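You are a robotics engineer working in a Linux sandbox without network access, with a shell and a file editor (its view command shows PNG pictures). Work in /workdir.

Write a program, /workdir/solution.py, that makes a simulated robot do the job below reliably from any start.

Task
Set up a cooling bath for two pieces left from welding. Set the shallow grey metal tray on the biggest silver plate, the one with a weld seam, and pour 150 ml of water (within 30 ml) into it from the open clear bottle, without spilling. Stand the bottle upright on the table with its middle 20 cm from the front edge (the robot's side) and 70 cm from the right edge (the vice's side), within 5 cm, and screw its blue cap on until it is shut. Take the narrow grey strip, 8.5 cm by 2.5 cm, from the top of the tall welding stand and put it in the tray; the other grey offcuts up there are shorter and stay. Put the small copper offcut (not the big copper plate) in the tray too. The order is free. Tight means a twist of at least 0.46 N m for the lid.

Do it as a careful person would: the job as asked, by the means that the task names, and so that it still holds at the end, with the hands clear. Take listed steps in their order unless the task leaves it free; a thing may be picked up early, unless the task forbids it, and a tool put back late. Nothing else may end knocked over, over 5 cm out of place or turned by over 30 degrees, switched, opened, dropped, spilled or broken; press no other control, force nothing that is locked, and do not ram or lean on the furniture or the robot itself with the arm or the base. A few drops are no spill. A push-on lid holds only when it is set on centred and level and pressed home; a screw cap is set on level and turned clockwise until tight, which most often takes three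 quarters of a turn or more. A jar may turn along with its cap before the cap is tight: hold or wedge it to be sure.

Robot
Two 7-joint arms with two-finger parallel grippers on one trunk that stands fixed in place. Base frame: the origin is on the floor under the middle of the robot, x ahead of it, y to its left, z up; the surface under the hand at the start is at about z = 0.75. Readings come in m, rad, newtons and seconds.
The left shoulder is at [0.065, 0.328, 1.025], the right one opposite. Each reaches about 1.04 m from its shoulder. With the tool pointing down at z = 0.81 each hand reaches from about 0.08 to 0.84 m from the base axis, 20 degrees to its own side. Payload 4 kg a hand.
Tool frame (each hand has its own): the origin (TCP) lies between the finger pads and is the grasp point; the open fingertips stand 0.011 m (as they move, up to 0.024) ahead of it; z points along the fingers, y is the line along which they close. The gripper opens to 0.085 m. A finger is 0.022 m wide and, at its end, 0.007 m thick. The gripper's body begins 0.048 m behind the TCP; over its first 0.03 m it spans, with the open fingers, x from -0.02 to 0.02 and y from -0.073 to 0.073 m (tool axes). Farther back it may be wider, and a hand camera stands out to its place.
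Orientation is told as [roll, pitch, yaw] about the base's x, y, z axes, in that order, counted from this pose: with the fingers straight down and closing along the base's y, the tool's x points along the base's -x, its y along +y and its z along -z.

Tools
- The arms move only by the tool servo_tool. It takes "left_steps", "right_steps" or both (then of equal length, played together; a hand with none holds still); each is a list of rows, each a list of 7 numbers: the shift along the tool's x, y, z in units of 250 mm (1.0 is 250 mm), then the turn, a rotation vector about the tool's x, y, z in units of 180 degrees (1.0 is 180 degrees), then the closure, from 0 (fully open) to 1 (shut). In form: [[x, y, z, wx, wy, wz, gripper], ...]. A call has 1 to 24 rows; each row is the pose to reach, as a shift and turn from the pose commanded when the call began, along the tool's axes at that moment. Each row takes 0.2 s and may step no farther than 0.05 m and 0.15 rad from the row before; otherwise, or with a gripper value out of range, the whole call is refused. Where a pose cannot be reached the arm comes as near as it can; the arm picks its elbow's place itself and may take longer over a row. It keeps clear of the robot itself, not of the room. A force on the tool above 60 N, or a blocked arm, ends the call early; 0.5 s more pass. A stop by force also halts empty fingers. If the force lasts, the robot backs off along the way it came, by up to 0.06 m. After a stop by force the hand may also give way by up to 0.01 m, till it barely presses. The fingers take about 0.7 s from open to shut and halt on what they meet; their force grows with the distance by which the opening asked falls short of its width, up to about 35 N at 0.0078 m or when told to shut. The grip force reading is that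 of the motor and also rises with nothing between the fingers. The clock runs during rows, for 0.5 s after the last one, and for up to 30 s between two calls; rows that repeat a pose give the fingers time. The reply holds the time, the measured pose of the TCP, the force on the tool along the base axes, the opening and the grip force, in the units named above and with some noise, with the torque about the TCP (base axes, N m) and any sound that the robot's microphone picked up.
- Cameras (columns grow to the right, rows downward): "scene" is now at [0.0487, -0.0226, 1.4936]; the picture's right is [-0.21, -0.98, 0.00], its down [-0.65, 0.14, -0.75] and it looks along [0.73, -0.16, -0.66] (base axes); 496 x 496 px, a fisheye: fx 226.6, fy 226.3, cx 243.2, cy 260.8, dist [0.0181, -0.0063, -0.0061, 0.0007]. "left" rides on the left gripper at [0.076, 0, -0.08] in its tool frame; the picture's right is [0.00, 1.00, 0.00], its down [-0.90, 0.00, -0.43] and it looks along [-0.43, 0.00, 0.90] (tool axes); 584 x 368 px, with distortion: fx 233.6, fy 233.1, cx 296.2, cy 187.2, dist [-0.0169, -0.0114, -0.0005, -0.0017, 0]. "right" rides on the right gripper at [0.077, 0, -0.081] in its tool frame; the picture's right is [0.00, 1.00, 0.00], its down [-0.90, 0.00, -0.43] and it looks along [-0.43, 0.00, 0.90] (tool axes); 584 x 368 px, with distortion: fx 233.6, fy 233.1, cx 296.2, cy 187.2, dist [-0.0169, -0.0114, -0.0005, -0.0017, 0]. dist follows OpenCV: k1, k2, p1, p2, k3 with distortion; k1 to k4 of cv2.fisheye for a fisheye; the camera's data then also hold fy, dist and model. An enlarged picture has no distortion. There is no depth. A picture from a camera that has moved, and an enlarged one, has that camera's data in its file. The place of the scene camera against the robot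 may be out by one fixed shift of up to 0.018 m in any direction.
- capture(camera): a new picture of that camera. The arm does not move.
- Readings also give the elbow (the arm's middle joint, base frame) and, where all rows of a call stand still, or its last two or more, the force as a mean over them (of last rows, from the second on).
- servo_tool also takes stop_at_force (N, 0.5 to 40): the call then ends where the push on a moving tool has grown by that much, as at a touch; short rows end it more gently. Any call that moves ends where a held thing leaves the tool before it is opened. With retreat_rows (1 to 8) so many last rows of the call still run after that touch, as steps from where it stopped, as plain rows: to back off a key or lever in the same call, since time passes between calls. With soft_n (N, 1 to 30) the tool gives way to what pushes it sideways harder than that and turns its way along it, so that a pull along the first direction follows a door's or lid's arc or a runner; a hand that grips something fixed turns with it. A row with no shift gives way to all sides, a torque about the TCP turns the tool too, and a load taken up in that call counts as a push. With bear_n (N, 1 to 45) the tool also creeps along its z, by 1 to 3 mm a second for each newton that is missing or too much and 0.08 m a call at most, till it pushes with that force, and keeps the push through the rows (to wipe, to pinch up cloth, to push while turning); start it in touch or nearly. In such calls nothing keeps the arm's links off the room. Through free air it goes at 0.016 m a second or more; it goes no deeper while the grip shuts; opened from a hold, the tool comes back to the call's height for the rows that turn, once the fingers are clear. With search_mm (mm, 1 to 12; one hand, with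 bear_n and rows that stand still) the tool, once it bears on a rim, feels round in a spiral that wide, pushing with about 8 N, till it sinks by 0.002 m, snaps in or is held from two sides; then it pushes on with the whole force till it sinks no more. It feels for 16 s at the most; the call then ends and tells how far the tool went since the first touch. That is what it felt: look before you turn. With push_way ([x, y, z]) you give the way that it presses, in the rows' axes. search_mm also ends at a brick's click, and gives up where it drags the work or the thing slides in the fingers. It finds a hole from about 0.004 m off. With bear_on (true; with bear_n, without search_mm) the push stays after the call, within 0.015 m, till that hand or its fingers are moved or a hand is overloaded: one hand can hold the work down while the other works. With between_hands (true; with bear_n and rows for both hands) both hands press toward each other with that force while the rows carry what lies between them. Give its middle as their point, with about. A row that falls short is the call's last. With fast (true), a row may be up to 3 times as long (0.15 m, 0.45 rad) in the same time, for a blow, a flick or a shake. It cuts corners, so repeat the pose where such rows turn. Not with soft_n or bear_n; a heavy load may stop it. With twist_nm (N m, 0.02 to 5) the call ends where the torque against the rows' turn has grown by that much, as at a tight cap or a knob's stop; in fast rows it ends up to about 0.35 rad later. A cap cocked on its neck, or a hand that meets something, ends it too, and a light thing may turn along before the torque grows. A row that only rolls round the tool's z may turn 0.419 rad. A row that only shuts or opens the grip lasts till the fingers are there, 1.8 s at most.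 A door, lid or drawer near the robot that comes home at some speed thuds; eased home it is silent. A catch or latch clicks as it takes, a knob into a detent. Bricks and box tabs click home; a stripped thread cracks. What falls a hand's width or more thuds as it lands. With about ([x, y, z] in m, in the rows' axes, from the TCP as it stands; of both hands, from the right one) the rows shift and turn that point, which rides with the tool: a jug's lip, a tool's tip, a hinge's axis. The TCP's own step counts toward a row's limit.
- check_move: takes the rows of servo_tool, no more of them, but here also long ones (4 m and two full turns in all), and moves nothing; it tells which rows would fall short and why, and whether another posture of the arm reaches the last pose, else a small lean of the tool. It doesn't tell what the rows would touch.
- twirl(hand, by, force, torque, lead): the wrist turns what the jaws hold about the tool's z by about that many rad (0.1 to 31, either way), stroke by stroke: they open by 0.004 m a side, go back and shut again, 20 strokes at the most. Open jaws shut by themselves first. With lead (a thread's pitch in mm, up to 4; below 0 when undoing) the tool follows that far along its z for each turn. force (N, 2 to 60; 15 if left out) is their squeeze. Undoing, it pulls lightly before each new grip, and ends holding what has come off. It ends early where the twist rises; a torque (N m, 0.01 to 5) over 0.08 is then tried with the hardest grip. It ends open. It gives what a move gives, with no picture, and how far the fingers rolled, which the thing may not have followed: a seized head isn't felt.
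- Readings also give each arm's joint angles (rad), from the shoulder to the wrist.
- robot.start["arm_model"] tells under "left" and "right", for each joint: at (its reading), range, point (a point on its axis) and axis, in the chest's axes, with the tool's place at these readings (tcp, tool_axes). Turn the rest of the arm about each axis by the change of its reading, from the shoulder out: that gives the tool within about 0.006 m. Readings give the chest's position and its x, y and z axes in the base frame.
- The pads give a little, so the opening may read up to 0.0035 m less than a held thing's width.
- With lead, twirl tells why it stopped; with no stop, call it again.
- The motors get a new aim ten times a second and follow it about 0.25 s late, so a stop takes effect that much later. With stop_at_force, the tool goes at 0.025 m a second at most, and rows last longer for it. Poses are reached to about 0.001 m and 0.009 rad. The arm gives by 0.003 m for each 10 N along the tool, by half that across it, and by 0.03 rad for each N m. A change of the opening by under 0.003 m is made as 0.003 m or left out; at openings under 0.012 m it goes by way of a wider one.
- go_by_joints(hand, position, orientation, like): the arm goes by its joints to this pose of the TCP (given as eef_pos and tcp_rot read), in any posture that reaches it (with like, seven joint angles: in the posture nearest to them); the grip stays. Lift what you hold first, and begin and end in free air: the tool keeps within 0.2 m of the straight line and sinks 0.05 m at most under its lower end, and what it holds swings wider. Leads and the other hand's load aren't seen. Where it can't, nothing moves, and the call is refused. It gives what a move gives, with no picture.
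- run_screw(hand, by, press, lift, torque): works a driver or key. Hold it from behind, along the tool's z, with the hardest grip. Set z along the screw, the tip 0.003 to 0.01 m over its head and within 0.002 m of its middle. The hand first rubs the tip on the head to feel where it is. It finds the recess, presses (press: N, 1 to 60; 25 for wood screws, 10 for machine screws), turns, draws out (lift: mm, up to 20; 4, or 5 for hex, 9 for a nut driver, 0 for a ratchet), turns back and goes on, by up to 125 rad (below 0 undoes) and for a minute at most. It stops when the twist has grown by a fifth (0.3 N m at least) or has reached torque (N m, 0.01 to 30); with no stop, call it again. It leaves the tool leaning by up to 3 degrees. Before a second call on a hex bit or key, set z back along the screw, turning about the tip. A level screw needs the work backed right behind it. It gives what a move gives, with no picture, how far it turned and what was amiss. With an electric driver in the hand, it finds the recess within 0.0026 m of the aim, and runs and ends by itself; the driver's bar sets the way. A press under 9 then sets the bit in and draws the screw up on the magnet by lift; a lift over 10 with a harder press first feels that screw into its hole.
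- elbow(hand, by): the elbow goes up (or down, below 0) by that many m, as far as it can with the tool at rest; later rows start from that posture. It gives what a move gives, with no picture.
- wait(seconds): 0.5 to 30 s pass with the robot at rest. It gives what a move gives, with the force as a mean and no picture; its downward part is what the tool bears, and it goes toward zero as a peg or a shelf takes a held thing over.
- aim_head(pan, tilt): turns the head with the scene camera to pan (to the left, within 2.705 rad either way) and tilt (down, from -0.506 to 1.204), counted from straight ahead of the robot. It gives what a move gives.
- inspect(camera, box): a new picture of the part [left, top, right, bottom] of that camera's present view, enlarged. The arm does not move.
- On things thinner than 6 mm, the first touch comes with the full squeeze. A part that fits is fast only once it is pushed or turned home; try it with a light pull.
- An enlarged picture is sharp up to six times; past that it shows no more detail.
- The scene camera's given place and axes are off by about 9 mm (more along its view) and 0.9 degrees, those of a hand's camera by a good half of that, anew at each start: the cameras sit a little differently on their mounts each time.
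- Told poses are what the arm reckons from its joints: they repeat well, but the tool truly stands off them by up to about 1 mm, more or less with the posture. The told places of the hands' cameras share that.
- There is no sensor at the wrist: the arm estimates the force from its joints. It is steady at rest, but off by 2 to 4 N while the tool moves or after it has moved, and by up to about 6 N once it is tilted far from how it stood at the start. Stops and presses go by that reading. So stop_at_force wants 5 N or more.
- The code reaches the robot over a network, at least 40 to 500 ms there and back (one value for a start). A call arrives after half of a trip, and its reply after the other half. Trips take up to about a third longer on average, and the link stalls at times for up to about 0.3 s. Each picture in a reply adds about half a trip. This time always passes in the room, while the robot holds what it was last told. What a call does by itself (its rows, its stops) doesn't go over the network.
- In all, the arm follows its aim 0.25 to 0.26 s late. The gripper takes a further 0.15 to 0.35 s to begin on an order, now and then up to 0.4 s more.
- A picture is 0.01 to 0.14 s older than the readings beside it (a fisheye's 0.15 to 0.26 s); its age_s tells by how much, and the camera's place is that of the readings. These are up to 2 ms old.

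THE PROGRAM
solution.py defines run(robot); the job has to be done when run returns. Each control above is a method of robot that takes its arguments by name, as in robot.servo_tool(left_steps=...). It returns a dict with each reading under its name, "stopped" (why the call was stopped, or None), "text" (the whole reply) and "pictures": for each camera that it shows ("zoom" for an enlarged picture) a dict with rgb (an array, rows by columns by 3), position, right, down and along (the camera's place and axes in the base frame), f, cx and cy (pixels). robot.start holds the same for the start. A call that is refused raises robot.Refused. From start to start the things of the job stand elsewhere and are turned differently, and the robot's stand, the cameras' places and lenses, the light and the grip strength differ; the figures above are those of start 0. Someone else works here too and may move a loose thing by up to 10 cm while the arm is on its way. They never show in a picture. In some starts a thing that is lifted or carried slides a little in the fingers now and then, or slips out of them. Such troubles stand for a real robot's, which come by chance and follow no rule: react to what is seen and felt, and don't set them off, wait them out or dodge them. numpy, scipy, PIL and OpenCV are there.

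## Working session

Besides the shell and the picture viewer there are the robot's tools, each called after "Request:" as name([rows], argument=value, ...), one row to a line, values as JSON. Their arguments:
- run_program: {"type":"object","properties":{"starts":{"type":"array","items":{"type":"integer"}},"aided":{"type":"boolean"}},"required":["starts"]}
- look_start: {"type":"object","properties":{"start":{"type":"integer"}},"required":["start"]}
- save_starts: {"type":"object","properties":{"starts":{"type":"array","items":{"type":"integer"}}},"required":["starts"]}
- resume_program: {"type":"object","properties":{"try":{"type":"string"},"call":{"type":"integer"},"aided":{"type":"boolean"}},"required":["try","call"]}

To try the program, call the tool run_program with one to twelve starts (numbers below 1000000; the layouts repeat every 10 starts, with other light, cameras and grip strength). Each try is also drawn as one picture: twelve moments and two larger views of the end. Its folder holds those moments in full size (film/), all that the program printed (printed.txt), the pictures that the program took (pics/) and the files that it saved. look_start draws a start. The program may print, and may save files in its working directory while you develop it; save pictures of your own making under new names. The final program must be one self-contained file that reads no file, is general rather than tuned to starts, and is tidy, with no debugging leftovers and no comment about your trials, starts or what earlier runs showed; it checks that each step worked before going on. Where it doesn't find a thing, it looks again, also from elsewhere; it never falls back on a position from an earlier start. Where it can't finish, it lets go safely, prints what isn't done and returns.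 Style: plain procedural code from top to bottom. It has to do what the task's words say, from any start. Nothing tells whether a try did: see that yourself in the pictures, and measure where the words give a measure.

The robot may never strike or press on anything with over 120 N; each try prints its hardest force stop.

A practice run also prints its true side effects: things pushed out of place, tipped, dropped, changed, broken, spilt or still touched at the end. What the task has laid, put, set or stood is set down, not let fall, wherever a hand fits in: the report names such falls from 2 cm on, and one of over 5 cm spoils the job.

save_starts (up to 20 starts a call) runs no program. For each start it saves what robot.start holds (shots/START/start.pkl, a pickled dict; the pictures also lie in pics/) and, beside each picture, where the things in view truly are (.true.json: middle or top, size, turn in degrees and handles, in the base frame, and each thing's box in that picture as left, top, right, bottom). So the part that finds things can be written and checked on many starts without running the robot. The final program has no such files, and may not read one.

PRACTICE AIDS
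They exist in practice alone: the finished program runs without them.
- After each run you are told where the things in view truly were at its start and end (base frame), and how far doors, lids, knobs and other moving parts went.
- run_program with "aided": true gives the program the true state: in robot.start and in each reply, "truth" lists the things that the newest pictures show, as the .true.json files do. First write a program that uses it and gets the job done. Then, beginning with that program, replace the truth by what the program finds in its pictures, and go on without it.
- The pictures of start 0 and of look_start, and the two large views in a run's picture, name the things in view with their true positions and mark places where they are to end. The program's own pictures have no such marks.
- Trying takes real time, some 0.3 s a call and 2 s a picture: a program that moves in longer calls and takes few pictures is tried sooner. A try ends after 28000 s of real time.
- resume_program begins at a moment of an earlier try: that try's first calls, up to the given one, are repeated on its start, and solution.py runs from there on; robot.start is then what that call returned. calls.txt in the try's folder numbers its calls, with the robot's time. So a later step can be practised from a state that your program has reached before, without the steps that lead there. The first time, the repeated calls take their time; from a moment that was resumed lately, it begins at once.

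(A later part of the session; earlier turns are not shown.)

View /tmp/m_scene.png

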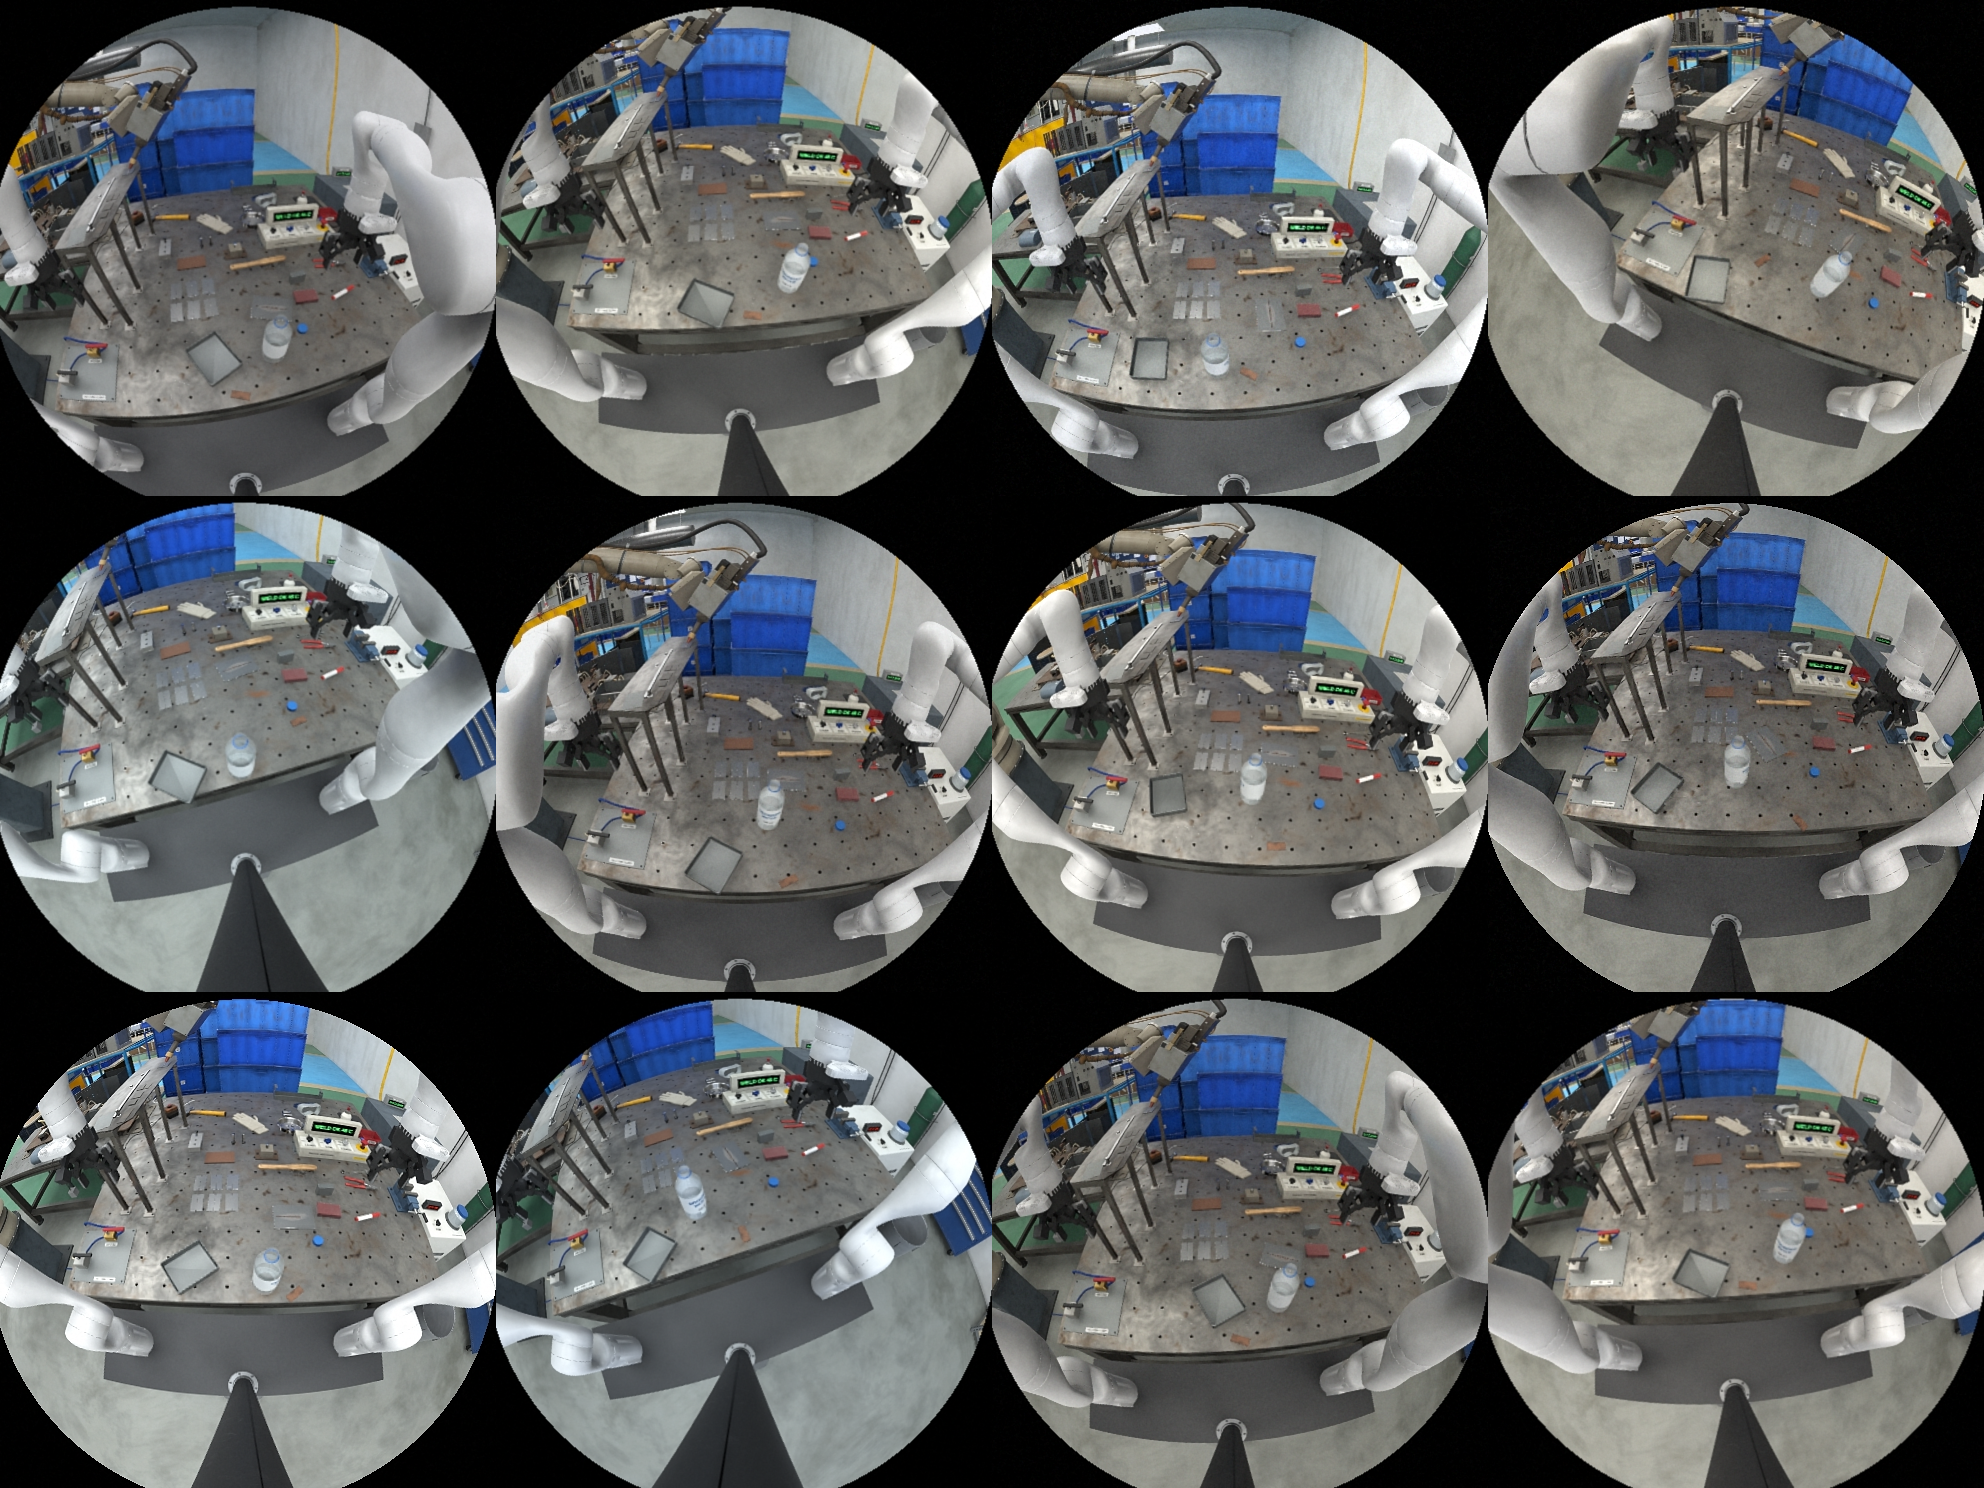

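View /tmp/m_right.png

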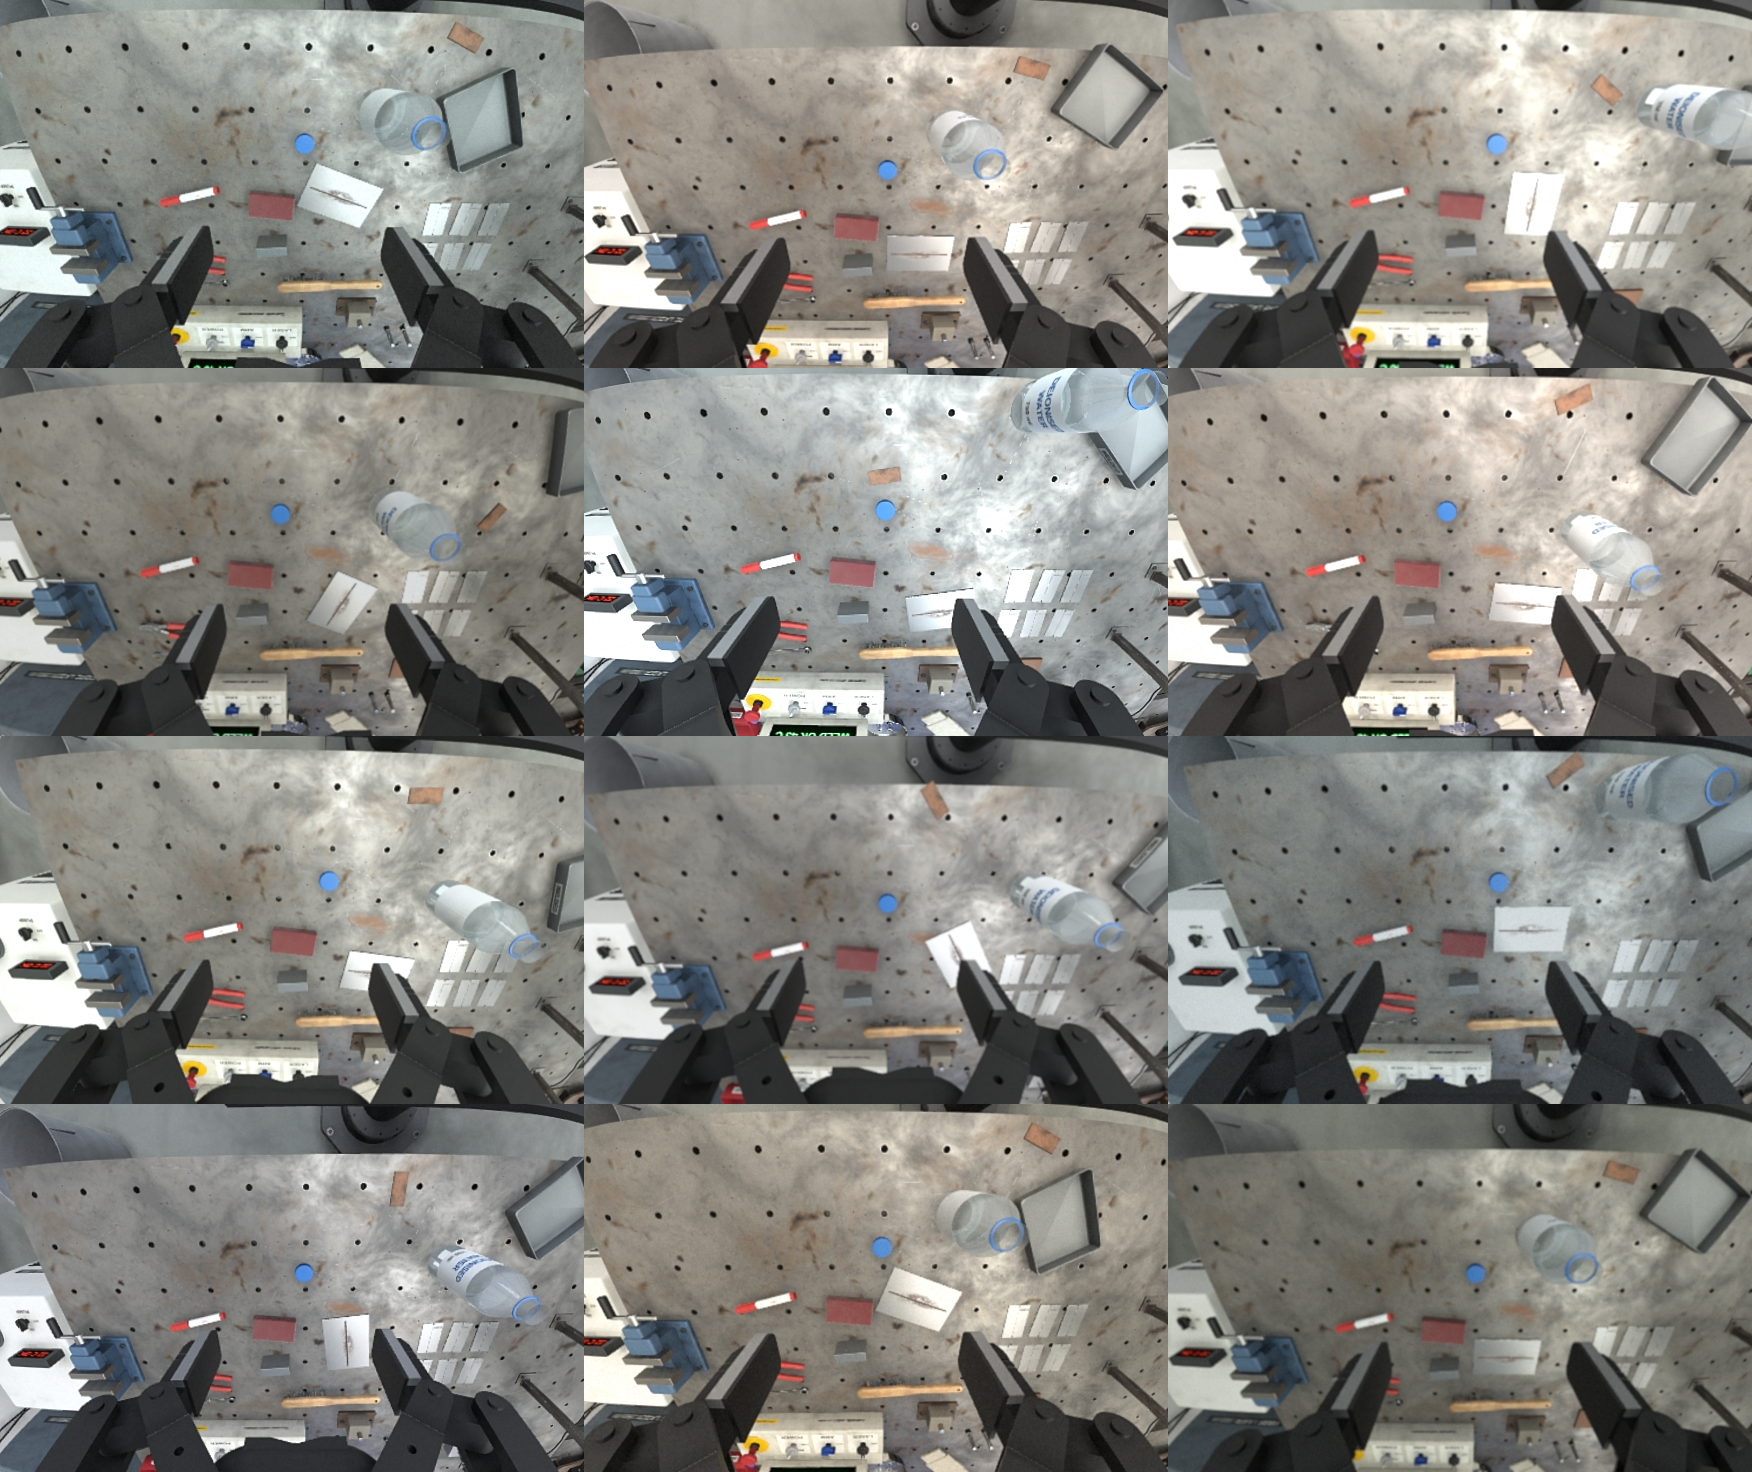

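View /tmp/m_left.png

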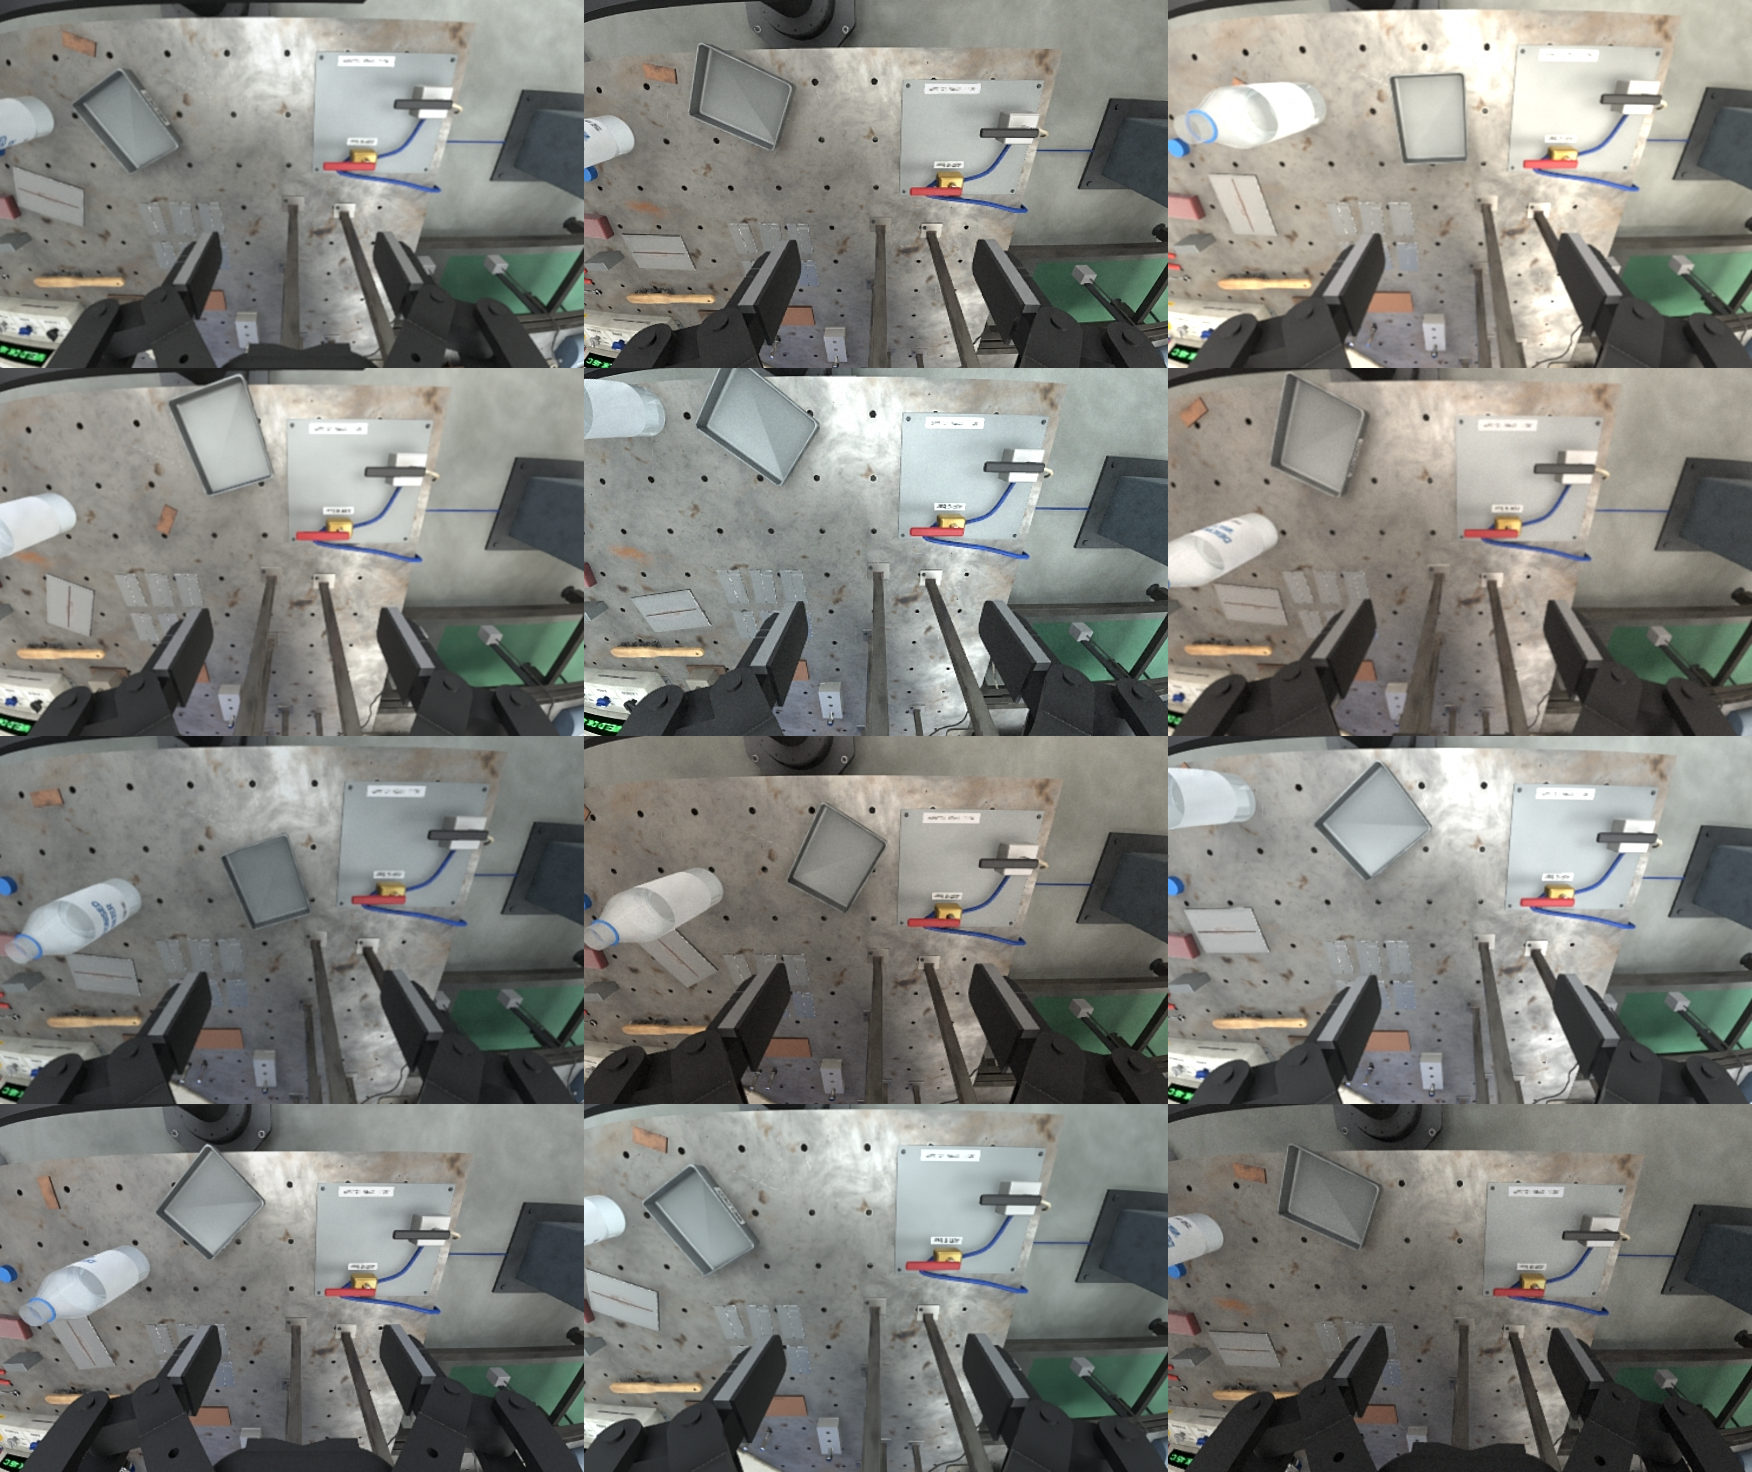

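```bash
cd /workdir; python3 -c "
import pickle
for i in range(20):
    s=pickle.load(open(f'shots/{i}/start.pkl','rb'))
    p=s['pictures']
    print(i,s['left_eef_pos'],s['left_joint angles'],s['right_joint angles'],s['head pan, tilt'],p['scene']['position'],p['scene']['f'],p['left']['f'],s['chest position'])
"
mkdir -p dev; cat > dev/base.py <<'E'
import numpy as np, cv2, pickle, json
from scipy.spatial.transform import Rotation as Rot
DOWN = np.diag([-1.0, 1.0, -1.0])
S = {}
def note(r):
    S['r'] = r
    return r
def pose(hand):
    r = S['r']
    return np.array(r[hand + '_eef_pos'], float), Rot.from_euler('xyz', r[hand + '_tcp_rot']).as_matrix() @ DOWN
def rpy(R):
    return [float(v) for v in Rot.from_matrix(R @ DOWN.T).as_euler('xyz')]
def orient(yaw=0, pitch=0, roll=0):
    return Rot.from_euler('xyz', [roll, pitch, yaw], degrees=True).as_matrix() @ DOWN
def rows_to(hand, p, R, g, step=0.04, turn=0.12):
    p0, R0 = pose(hand)
    d = R0.T @ (np.array(p) - p0); w = Rot.from_matrix(R0.T @ R).as_rotvec()
    n = max(1, int(np.ceil(max(np.linalg.norm(d) / step, np.linalg.norm(w) / turn))))
    return [[*map(float, d * k / n / 0.25), *map(float, w * k / n / np.pi), float(g)] for k in range(1, n + 1)]
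def move(robot, hand, p, R=None, g=None, step=0.04, turn=0.12, **kw):
    if R is None: R = pose(hand)[1]
    if g is None: g = S.get('g' + hand, 0.0)
    S['g' + hand] = g
    while True:
        rows = rows_to(hand, p, R, g, step, turn)
        r = note(robot.servo_tool(**{hand + '_steps': rows[:24]}, **kw))
        if r['stopped']: print('STOP', r['stopped'])
        if len(rows) <= 24 or r['stopped']: break
    return r
def keep(name, obj):
    pickle.dump(obj, open(name + '.pkl', 'wb'))
E
cat > dev/e1.py <<'E'
def run(robot):
    note(robot.start)
    print(json.dumps(robot.start['truth'])[:3000])
    r = robot.inspect(camera='scene', box=[40,150,160,270]); print(r['text']); print({k:(v if k!='rgb' else v.shape) for k,v in r['pictures']['zoom'].items()})
    r = robot.inspect(camera='scene', box=[235,295,325,385])
    r = move(robot,'left',[0.38,0.30,1.30],orient(0,-20)); print(r['text']); print(list(r['pictures']), list(r))
    r = move(robot,'left',[0.52,0.30,1.30],orient(0,-30)); print(r['text'])
    r = robot.capture(camera='left'); print(list(r['pictures']), list(r))
    r = robot.inspect(camera='left', box=[196,60,396,260]); print({k:(v if k!='rgb' else v.shape) for k,v in r['pictures']['zoom'].items()})
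    r = move(robot,'left',[0.60,0.30,1.25],orient(0,-20)); print(r['text'])
    r = robot.capture(camera='left')
    r = move(robot,'right',[0.36,-0.40,1.0],orient(90,-20)); print(r['text'])
    r = robot.capture(camera='right')
    r = move(robot,'right',[0.36,-0.33,0.87],orient(90,-70)); print(r['text'])
    r = robot.capture(camera='right')
    r = robot.inspect(camera='right', box=[196,40,396,300])
    print(json.dumps(r['truth'])[:3000])
E
cat dev/base.py dev/e1.py > solution.py
```

```text
0 [0.3733, 0.3365, 1.1292] [1.923, -0.606, 1.145, 1.62, 0.557, 1.768, 2.405] [-1.881, -0.316, -1.393, 1.569, -0.312, 1.627, -2.662] [-0.213, 0.723] [ 0.0487 -0.0226  1.4936] 226.6 233.6 [-0.0, 0.0, 1.0245]
1 [0.3737, 0.3351, 1.1294] [-1.869, -0.288, -1.421, 1.567, -0.286, 1.614, -2.7] [1.826, -0.489, 1.22, 1.621, 0.461, 1.688, 2.552] [-0.098, 0.984] [ 0.0313 -0.0086  1.4681] 226.6 233.6 [-0.0, -0.0002, 1.0249]
2 [0.3737, 0.3351, 1.1294] [1.82, -0.483, 1.222, 1.62, 0.456, 1.684, 2.56] [1.82, -0.483, 1.223, 1.621, 0.456, 1.684, 2.56] [-0.054, 0.709] [ 0.0518 -0.006   1.4951] 226.6 233.6 [-0.0002, 0.0, 1.0247]
3 [0.3741, 0.3356, 1.1296] [-1.89, -0.337, -1.375, 1.567, -0.332, 1.637, -2.637] [-1.881, -0.312, -1.396, 1.569, -0.311, 1.627, -2.665] [0.4, 1.054] [0.019  0.0316 1.4621] 226.6 233.6 [-0.0, 0.0002, 1.0247]
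4 [0.3734, 0.3353, 1.1301] [-1.292, 0.325, -1.676, 1.566, 0.325, 1.607, 2.768] [-1.883, -0.318, -1.395, 1.569, -0.314, 1.628, -2.662] [-0.291, 1.187] [ 0.0096 -0.0198  1.4522] 226.6 233.6 [-0.0002, 0.0001, 1.0248]
5 [0.3733, 0.3347, 1.1291] [-1.902, -0.36, -1.354, 1.569, -0.353, 1.649, -2.608] [1.826, -0.489, 1.22, 1.62, 0.461, 1.688, 2.552] [0.016, 0.77] [0.0481 0.0016 1.4887] 226.6 233.6 [-0.0, 0.0, 1.0247]
6 [0.3733, 0.3349, 1.1298] [1.906, -0.581, 1.161, 1.618, 0.536, 1.751, 2.433] [1.819, -0.483, 1.223, 1.62, 0.457, 1.684, 2.564] [0.044, 0.876] [0.0404 0.0043 1.4779] 226.6 233.6 [0.0001, -0.0001, 1.0248]
7 [0.3731, 0.3351, 1.1287] [-1.904, -0.36, -1.358, 1.569, -0.349, 1.648, -2.609] [1.826, -0.489, 1.22, 1.621, 0.461, 1.688, 2.552] [0.003, 0.929] [3.630e-02 3.000e-04 1.473e+00] 226.6 233.6 [-0.0001, 0.0, 1.0249]
8 [0.3736, 0.3357, 1.1293] [1.819, -0.483, 1.223, 1.62, 0.454, 1.684, 2.559] [1.82, -0.483, 1.223, 1.62, 0.456, 1.682, 2.559] [0.002, 1.1] [2.1100e-02 1.0000e-04 1.4585e+00] 226.6 233.6 [0.0001, -0.0, 1.0247]
9 [0.373, 0.3357, 1.1291] [1.974, -0.66, 1.105, 1.62, 0.599, 1.813, 2.328] [1.826, -0.49, 1.22, 1.621, 0.461, 1.688, 2.552] [-0.346, 1.201] [ 0.0071 -0.0227  1.4513] 226.6 233.6 [-0.0001, -0.0001, 1.0248]
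10 [0.3737, 0.3353, 1.1295] [-1.857, -0.257, -1.452, 1.567, -0.255, 1.602, -2.74] [-1.881, -0.312, -1.396, 1.569, -0.311, 1.627, -2.665] [-0.079, 0.909] [ 0.0376 -0.0075  1.4747] 226.6 233.6 [0.0002, -0.0001, 1.0249]
11 [0.3739, 0.3352, 1.1295] [-1.892, -0.344, -1.367, 1.567, -0.339, 1.639, -2.628] [1.408, -0.129, 1.295, 1.621, 0.124, 1.555, 3.023] [-0.07, 1.075] [ 0.0232 -0.0055  1.4604] 226.6 233.6 [-0.0001, -0.0001, 1.0249]
12 [0.3739, 0.3357, 1.1291] [-1.225, 0.449, -1.78, 1.569, 0.44, 1.662, 2.604] [1.827, -0.487, 1.222, 1.62, 0.463, 1.689, 2.548] [0.042, 1.056] [0.0252 0.0035 1.462 ] 226.6 233.6 [-0.0002, -0.0001, 1.0247]
13 [0.3737, 0.335, 1.1294] [-1.894, -0.344, -1.367, 1.567, -0.337, 1.641, -2.628] [1.408, -0.129, 1.295, 1.621, 0.124, 1.555, 3.023] [-0.075, 0.888] [ 0.0393 -0.0072  1.4768] 226.6 233.6 [0.0001, 0.0, 1.0248]
14 [0.373, 0.3354, 1.129] [-1.89, -0.337, -1.375, 1.569, -0.33, 1.637, -2.639] [-1.881, -0.312, -1.398, 1.567, -0.309, 1.628, -2.665] [-0.112, 0.827] [ 0.0435 -0.0112  1.4827] 226.6 233.6 [0.0001, -0.0, 1.0248]
15 [0.3735, 0.3356, 1.1293] [-1.904, -0.361, -1.354, 1.567, -0.353, 1.649, -2.606] [1.826, -0.489, 1.22, 1.62, 0.461, 1.686, 2.553] [0.525, 0.867] [0.028  0.0487 1.4787] 226.6 233.6 [-0.0001, -0.0, 1.0248]
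16 [0.3735, 0.3351, 1.1291] [1.976, -0.66, 1.105, 1.62, 0.599, 1.81, 2.33] [1.826, -0.489, 1.218, 1.621, 0.461, 1.689, 2.552] [-0.061, 0.613] [ 0.0569 -0.0068  1.5058] 226.6 233.6 [-0.0001, 0.0001, 1.0249]
17 [0.3738, 0.335, 1.1293] [1.817, -0.482, 1.223, 1.621, 0.452, 1.681, 2.562] [1.82, -0.483, 1.223, 1.621, 0.456, 1.684, 2.56] [-0.113, 1.019] [ 0.028  -0.0096  1.4651] 226.6 233.6 [0.0, 0.0002, 1.0247]
18 [0.3738, 0.3349, 1.1296] [-1.892, -0.342, -1.367, 1.567, -0.339, 1.641, -2.628] [1.408, -0.129, 1.295, 1.621, 0.124, 1.555, 3.023] [-0.07, 1.033] [ 0.0272 -0.0059  1.4639] 226.6 233.6 [0.0001, -0.0002, 1.0246]
19 [0.3735, 0.3353, 1.129] [1.976, -0.66, 1.105, 1.62, 0.599, 1.812, 2.33] [1.824, -0.489, 1.22, 1.621, 0.461, 1.688, 2.552] [0.002, 0.981] [3.1900e-02 2.0000e-04 1.4684e+00] 226.6 233.6 [-0.0001, 0.0, 1.0248]
```

Request:
run_program(starts=[0], aided=true)

```text
start 0: the program ran to its end; ended at 14 s after 13 calls; force stops 0; side effects: none; picture: runs/002_start0/film.png
truly, at the start (base frame, m): sample tray middle [0.374, 0.015, 0.765], turned -153.0 degrees; welded sample plate middle [0.542, -0.24, 0.753], turned -111.0 degrees; water bottle middle [0.356, -0.188, 0.859], turned 102.0 degrees; welding table middle [0.947, -0.126, 0.375], turned -90.0 degrees; run-off strip middle [0.622, 0.297, 1.161], turned -90.0 degrees; copper offcut middle [0.233, -0.048, 0.752], turned -21.0 degrees; stainless shim middle [0.617, 0.375, 1.161], turned -76.0 degrees; air valve middle [0.44, 0.441, 0.814], turned to 0.0 degrees (shut 0.0, open 90.0); steel offcut middle [0.715, 0.307, 1.162], turned -86.0 degrees; lid middle [0.42, -0.32, 0.758], turned -90.0 degrees; jig lever middle [0.33, 0.551, 0.819], turned to 0.0 degrees (shut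 0.0, open 90.0); steel offcut middle [0.775, 0.314, 1.161], turned -88.0 degrees; scouring pad middle [0.56, -0.39, 0.761]
truly, at the end (base frame, m): sample tray middle [0.374, 0.015, 0.765], turned -153.0 degrees; welded sample plate middle [0.542, -0.24, 0.753], turned -111.0 degrees; water bottle middle [0.356, -0.188, 0.859], turned 102.0 degrees; welding table middle [0.947, -0.126, 0.375], turned -90.0 degrees; run-off strip middle [0.622, 0.297, 1.161], turned -90.0 degrees; copper offcut middle [0.233, -0.048, 0.752], turned -21.0 degrees; stainless shim middle [0.617, 0.375, 1.161], turned -76.0 degrees; lid middle [0.42, -0.32, 0.758], turned -90.0 degrees; steel offcut middle [0.715, 0.307, 1.162], turned -86.0 degrees; steel offcut middle [0.775, 0.314, 1.161], turned -88.0 degrees; scouring pad middle [0.56, -0.39, 0.761]; steel offcut middle [0.857, 0.328, 1.161], turned -87.0 degrees; steel offcut middle [0.859, 0.302, 1.161], turned -92.0 degrees; steel block middle [0.66, -0.39, 0.775], turned -85.0 degrees; marker pen middle [0.54, -0.57, 0.759], turned -75.0 degrees; 3 mm test coupon middle [0.6, -0.005, 0.751], turned -88.0 degrees
truly, parts that move: air valve turns from 0 (shut) to 90 (open) degrees: 0 at the start, 0 to 0 on the way, 0 at the end; jig lever turns from 0 (shut) to 90 (open) degrees: 0 at the start, 0 to 0 on the way, 0 at the end
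 turn about the tool's z of: [3.316, -5.236]
chest position: [-0.0, 0.0, 1.0245]
chest axes: [[1.0, 0.0, 0.0], [0.0, 1.0, 0.0], [0.0, 0.0, 1.0]]
head pan, tilt: [-0.213, 0.723]
[{"name": "sample tray", "centre": [0.374, 0.015, 0.765], "size": [0.16, 0.13, 0.03], "yaw": -153.0, "tilt": 0, "foot_top_z": [0.75, 0.78]}, {"name": "welded sample plate", "centre": [0.542, -0.24, 0.753], "size": [0.16, 0.11, 0.006], "yaw": -111.0, "tilt": 0, "foot_top_z": [0.75, 0.756]}, {"name": "water bottle", "centre": [0.356, -0.188, 0.859], "size": [0.08, 0.08, 0.218], "yaw": 102.0, "tilt": 0, "foot_top_z": [0.75, 0.968]}, {"name": "welding table", "centre": [0.947, -0.126, 0.375], "size": [1.547, 1.493, 0.75], "yaw": -90.0, "tilt": 0, "foot_top_z": [0.0, 0.75]}, {"name": "run-off strip", "centre": [0.622, 0.297, 1.161], "size": [0.026, 0.085, 0.002], "yaw": -90.0, "tilt": 0, "foot_top_z": [1.16, 1.162]}, {"name": "copper offcut", "centre": [0.233, -0.048, 0.752], "size": [0.026, 0.06, 0.004], "yaw": -21.0, "tilt": 0, "foot_top_z": [0.75, 0.754]}, {"name": "stainless shim", "centre": [0.617, 0.375, 1.161], "size": [0.064, 0.105, 0.002], "yaw": -76.0, "tilt": 0, "foot_top_z": [1.16, 1.161]}, {"name": "lid", "centre": [0.42, -0.32, 0.758], "size": [0.038, 0.038, 0.016], "yaw": -90.0, "tilt": 0, "foot_top_z": [0.75, 0.766]}, {"name": "steel offcut", "centre": [0.715, 0.307, 1.162], "size": [0.024, 0.04, 0.004], "yaw": -86.0, "tilt": 0, "foot_top_z": [1.16, 1.164]}, {"name": "steel offcut", "centre": [0.775, 0.314, 1.161], "size": [0.036, 0.05, 0.003], "yaw": -88.0, "tilt": 0, "foot_top_z": [1.16, 1.163]}, {"name": "scouring pad", "centre": [0.56, -0.39, 0.761], "corners": [[0.593, -0.345, 0.76], [0.537, -0.339, 0.76], [0.527, -0.435, 0.76], [0.583, -0.441, 0.762]], "top_z": 0.772}, {"name": "steel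 offcut", "centre": [0.857, 0.328, 1.161], "size": [0.024, 0.055, 0.003], "yaw": -87.0, "tilt": 0, "foot_top_z": [1.16, 1.163]}, {"name": "steel offcut", "centre": [0.859, 0.302, 1.161], "size": [0.02, 0.055, 0.002], "yaw": -92.0, "tilt": 0, "foot_top_z": [1.16, 1.162]}, {"name": "steel block", "centre": [0.66, -0.39, 0.775], "size": [0.07, 0.025, 0.05], "yaw": -85.0, "tilt": 0, "foot_top_z": [0.75, 0.8]}, {"name": "marker pen", "centre": [0.54, -0.57, 0.759], "size": [0.135, 0.02, 0.018], "yaw": -75.0, "tilt": 0, "foot_top_z": [0.75, 0.768]}, {"name": "3 mm test coupon", "centre": [0.6, -0.005, 0.751], "size": [0.05, 0.09, 0.003], "yaw": -88.0, "tilt": 0, "foot_top_z": [0.75, 0.753]}]
```

```bash
cd /workdir; ls -R runs/002_start0; cat runs/002_start0/calls.txt | cut -c1-200; grep -v '^\[{' runs/002_start0/printed.txt | head -70 | cut -c1-600
```

```text
runs/002_start0:
calls.txt
film
film.png
pics
printed.txt
solution.py

runs/002_start0/film:
00_0s.png
01_0s.png
02_6s.png
03_6s.png
04_6s.png
05_6s.png
06_13s.png
07_13s.png
08_13s.png
09_13s.png
10_14s.png
11_14s.png

runs/002_start0/pics:
000_left.json
000_left.png
000_right.json
000_right.png
000_scene.json
000_scene.png
001_zoom.json
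001_zoom.png
002_zoom.json
002_zoom.png
005_left.json
005_left.png
006_zoom.json
006_zoom.png
009_left.json
009_left.png
011_right.json
011_right.png
014_right.json
014_right.png
015_zoom.json
015_zoom.png
1 0.2 s inspect
2 0.6 s inspect
3 2.5 s servo_tool
4 4.1 s servo_tool
5 4.4 s capture
6 4.8 s inspect
7 6.5 s servo_tool
8 6.8 s capture
9 10.5 s servo_tool
10 10.8 s capture
11 13.4 s servo_tool
12 13.7 s capture
13 14.2 s inspect
2.12 times; it has an f, cx and cy of its own
{'position': array([ 0.0487, -0.0226,  1.4936]), 'right': array([-0.2115, -0.9774,  0.    ]), 'down': array([-0.6466,  0.14  , -0.7499]), 'along': array([ 0.7329, -0.1586, -0.6616]), 'f': 481.3, 'cx': 680.6, 'cy': 420.2, 'age_s': 0.198, 'rgb': (496, 496, 3)}
clock: 2.5
left_eef_pos: [0.3799, 0.2995, 1.2994]
left_tcp_rot: [0.0, -0.342, -0.004]
left_force: [-2.3, 1.6, 0.0]
left_moment: [-0.33, -0.34, -0.05]
left_grip_width: 0.0851
left_grasp_force: 0.1
left_joint angles: [1.785, -0.417, 0.81, 1.234, 0.625, 1.92, 2.456]
left_elbow: [0.1029, 0.4911, 1.411]
right_eef_pos: [0.3739, -0.3354, 1.1292]
right_tcp_rot: [0.0, -0.002, 0.0]
right_force: [0.5, 0.2, 1.8]
right_moment: [0.02, 0.07, -0.06]
right_grip_width: 0.0851
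right_grasp_force: 0.1
right_joint angles: [-1.881, -0.318, -1.393, 1.567, -0.312, 1.627, -2.662]
right_elbow: [0.092, -0.196, 1.423]
left joints allow a turn about the tool's z of: [0.698, -5.934]
chest position: [-0.0, 0.0, 1.0245]
chest axes: [[1.0, 0.0, 0.0], [0.0, 1.0, 0.0], [0.0, 0.0, 1.0]]
head pan, tilt: [-0.213, 0.723]
[] ['stopped', 'text', 'clock', 'left_eef_pos', 'left_tcp_rot', 'left_force', 'left_moment', 'left_grip_width', 'left_grasp_force', 'left_joint angles', 'left_elbow', 'right_eef_pos', 'right_tcp_rot', 'right_force', 'right_moment', 'right_grip_width', 'right_grasp_force', 'right_joint angles', 'right_elbow', "left joints allow a turn about the tool's z of", 'chest position', 'chest axes', 'head pan, tilt', 'truth', 'pictures']
clock: 4.1
left_eef_pos: [0.5196, 0.3007, 1.3014]
left_tcp_rot: [0.003, -0.523, 0.002]
left_force: [-3.6, 0.5, 0.7]
left_moment: [-0.19, -0.37, -0.12]
left_grip_width: 0.0851
left_grasp_force: 0.0
left_joint angles: [2.096, -0.422, 1.234, 1.152, 0.773, 1.655, 2.583]
left_elbow: [0.152, 0.469, 1.411]
right_eef_pos: [0.3739, -0.3355, 1.1292]
right_tcp_rot: [0.0, -0.002, 0.0]
right_force: [-1.4, 0.3, 0.0]
right_moment: [-0.01, -0.2, 0.04]
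right_grip_width: 0.0851
right_grasp_force: 0.1
right_joint angles: [-1.88, -0.318, -1.391, 1.569, -0.312, 1.627, -2.662]
right_elbow: [0.092, -0.196, 1.423]
left joints allow a turn about the tool's z of: [0.698, -6.109]
chest position: [-0.0001, -0.0001, 1.0245]
chest axes: [[1.0, 0.0, 0.0001], [0.0, 1.0, 0.0001], [-0.0001, -0.0001, 1.0]]
head pan, tilt: [-0.213, 0.723]
['left'] ['stopped', 'text', 'taken', 'truth', 'pictures']
{'position': array([0.4132, 0.3015, 1.3316]), 'right': array([-0.0036,  1.    ,  0.0013]), 'down': array([0.5623, 0.0009, 0.8269]), 'along': array([ 0.8269,  0.0037, -0.5623]), 'f': 429.3, 'cx': 291.7, 'cy': 237.0, 'age_s': 0.112, 'rgb': (372, 584, 3)}
clock: 6.5
left_eef_pos: [0.6011, 0.3007, 1.25]
left_tcp_rot: [0.0, -0.353, 0.003]
left_force: [-2.3, 1.9, 0.1]
left_moment: [-0.46, -0.35, -0.11]
left_grip_width: 0.0851
left_grasp_force: 0.1
left_joint angles: [2.599, -0.6, 1.635, 0.853, 0.897, 1.799, 2.679]
left_elbow: [0.2659, 0.4397, 1.3749]
right_eef_pos: [0.374, -0.3353, 1.1292]
right_tcp_rot: [0.0, -0.002, 0.0]
right_force: [0.0, -0.5, 0.4]
right_moment: [0.11, 0.0, 0.1]
right_grip_width: 0.0851
right_grasp_force: 0.1
right_joint angles: [-1.881, -0.318, -1.393, 1.569, -0.312, 1.627, -2.662]
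right_elbow: [0.092, -0.196, 1.423]
left joints allow a turn about the tool's z of: [0.349, -6.109]
chest position: [-0.0, 0.0, 1.0245]
chest axes: [[1.0, -0.0001, 0.0], [0.0001, 1.0, 0.0], [0.0, 0.0, 1.0]]
head pan, tilt: [-0.213, 0.723]
clock: 10.5
left_eef_pos: [0.6011, 0.3003, 1.2503]
```

View /workdir/runs/002_start0/film.png

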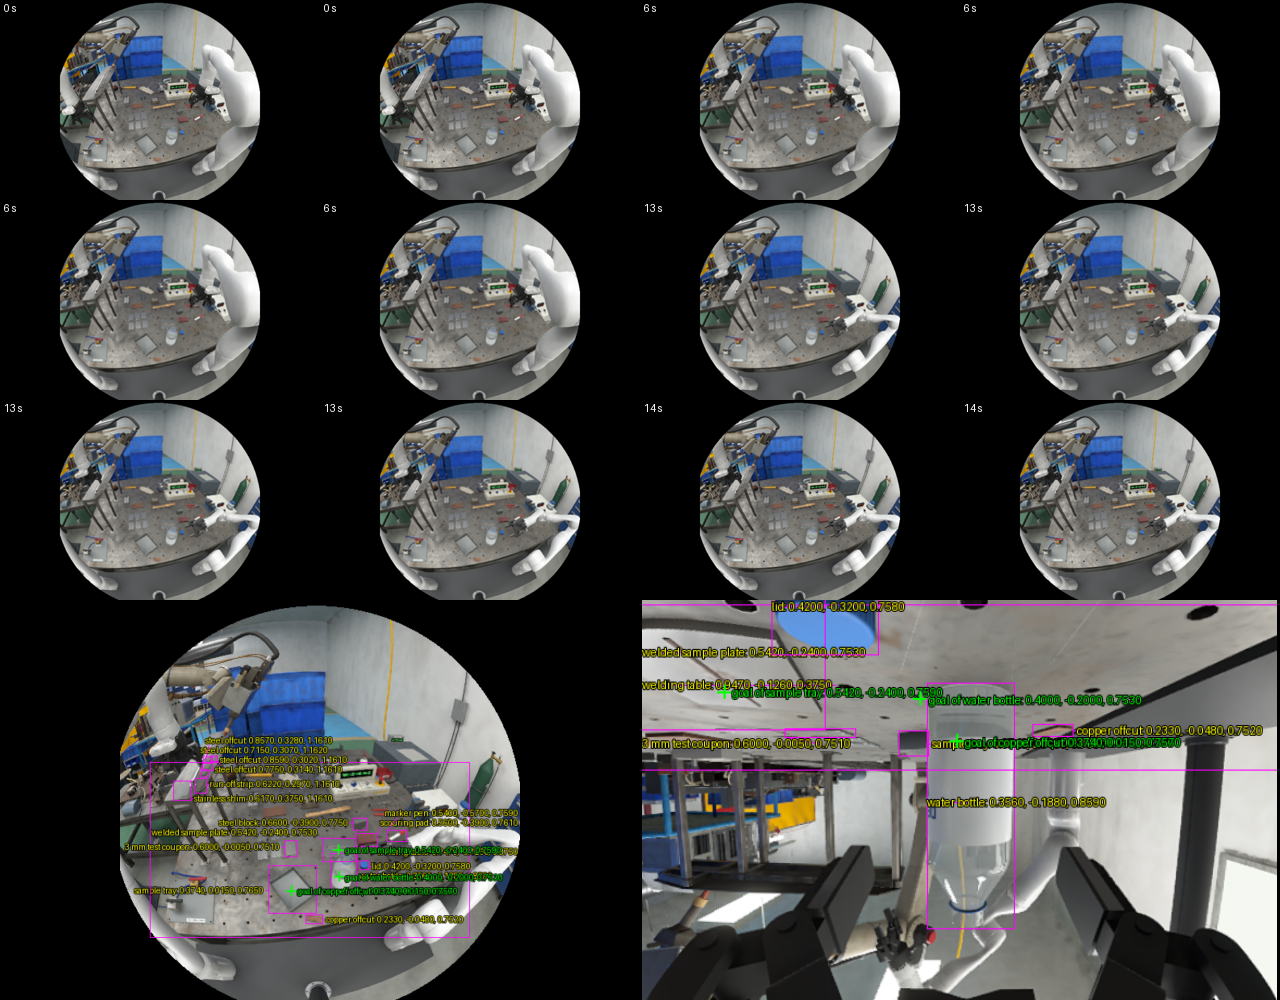

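```bash
cd /workdir; cat > dev/mont.py <<'E'
import sys
from PIL import Image, ImageDraw
def mont(files,out,n=2,scale=1.0):
    ims=[Image.open(f).convert('RGB') for f in files]
    ims=[im.resize((int(im.width*scale),int(im.height*scale))) for im in ims]
    w=max(i.width for i in ims);h=max(i.height for i in ims)
    M=Image.new('RGB',(w*n,h*((len(ims)+n-1)//n)))
    d=ImageDraw.Draw(M)
    for i,im in enumerate(ims):
        M.paste(im,((i%n)*w,(i//n)*h)); d.text(((i%n)*w+3,(i//n)*h+3),files[i].replace('runs/','').replace('/pics',''),fill=(255,255,0))
    M.save(out)
if __name__=='__main__':
    mont(sys.argv[3:],'/tmp/m.png',int(sys.argv[1]),float(sys.argv[2]))
E
p=runs/002_start0/pics; python3 dev/mont.py 3 1 $p/001_zoom.png $p/002_zoom.png $p/005_left.png $p/006_zoom.png $p/009_left.png $p/011_right.png $p/014_right.png $p/015_zoom.png
```

```text
(no output)
```

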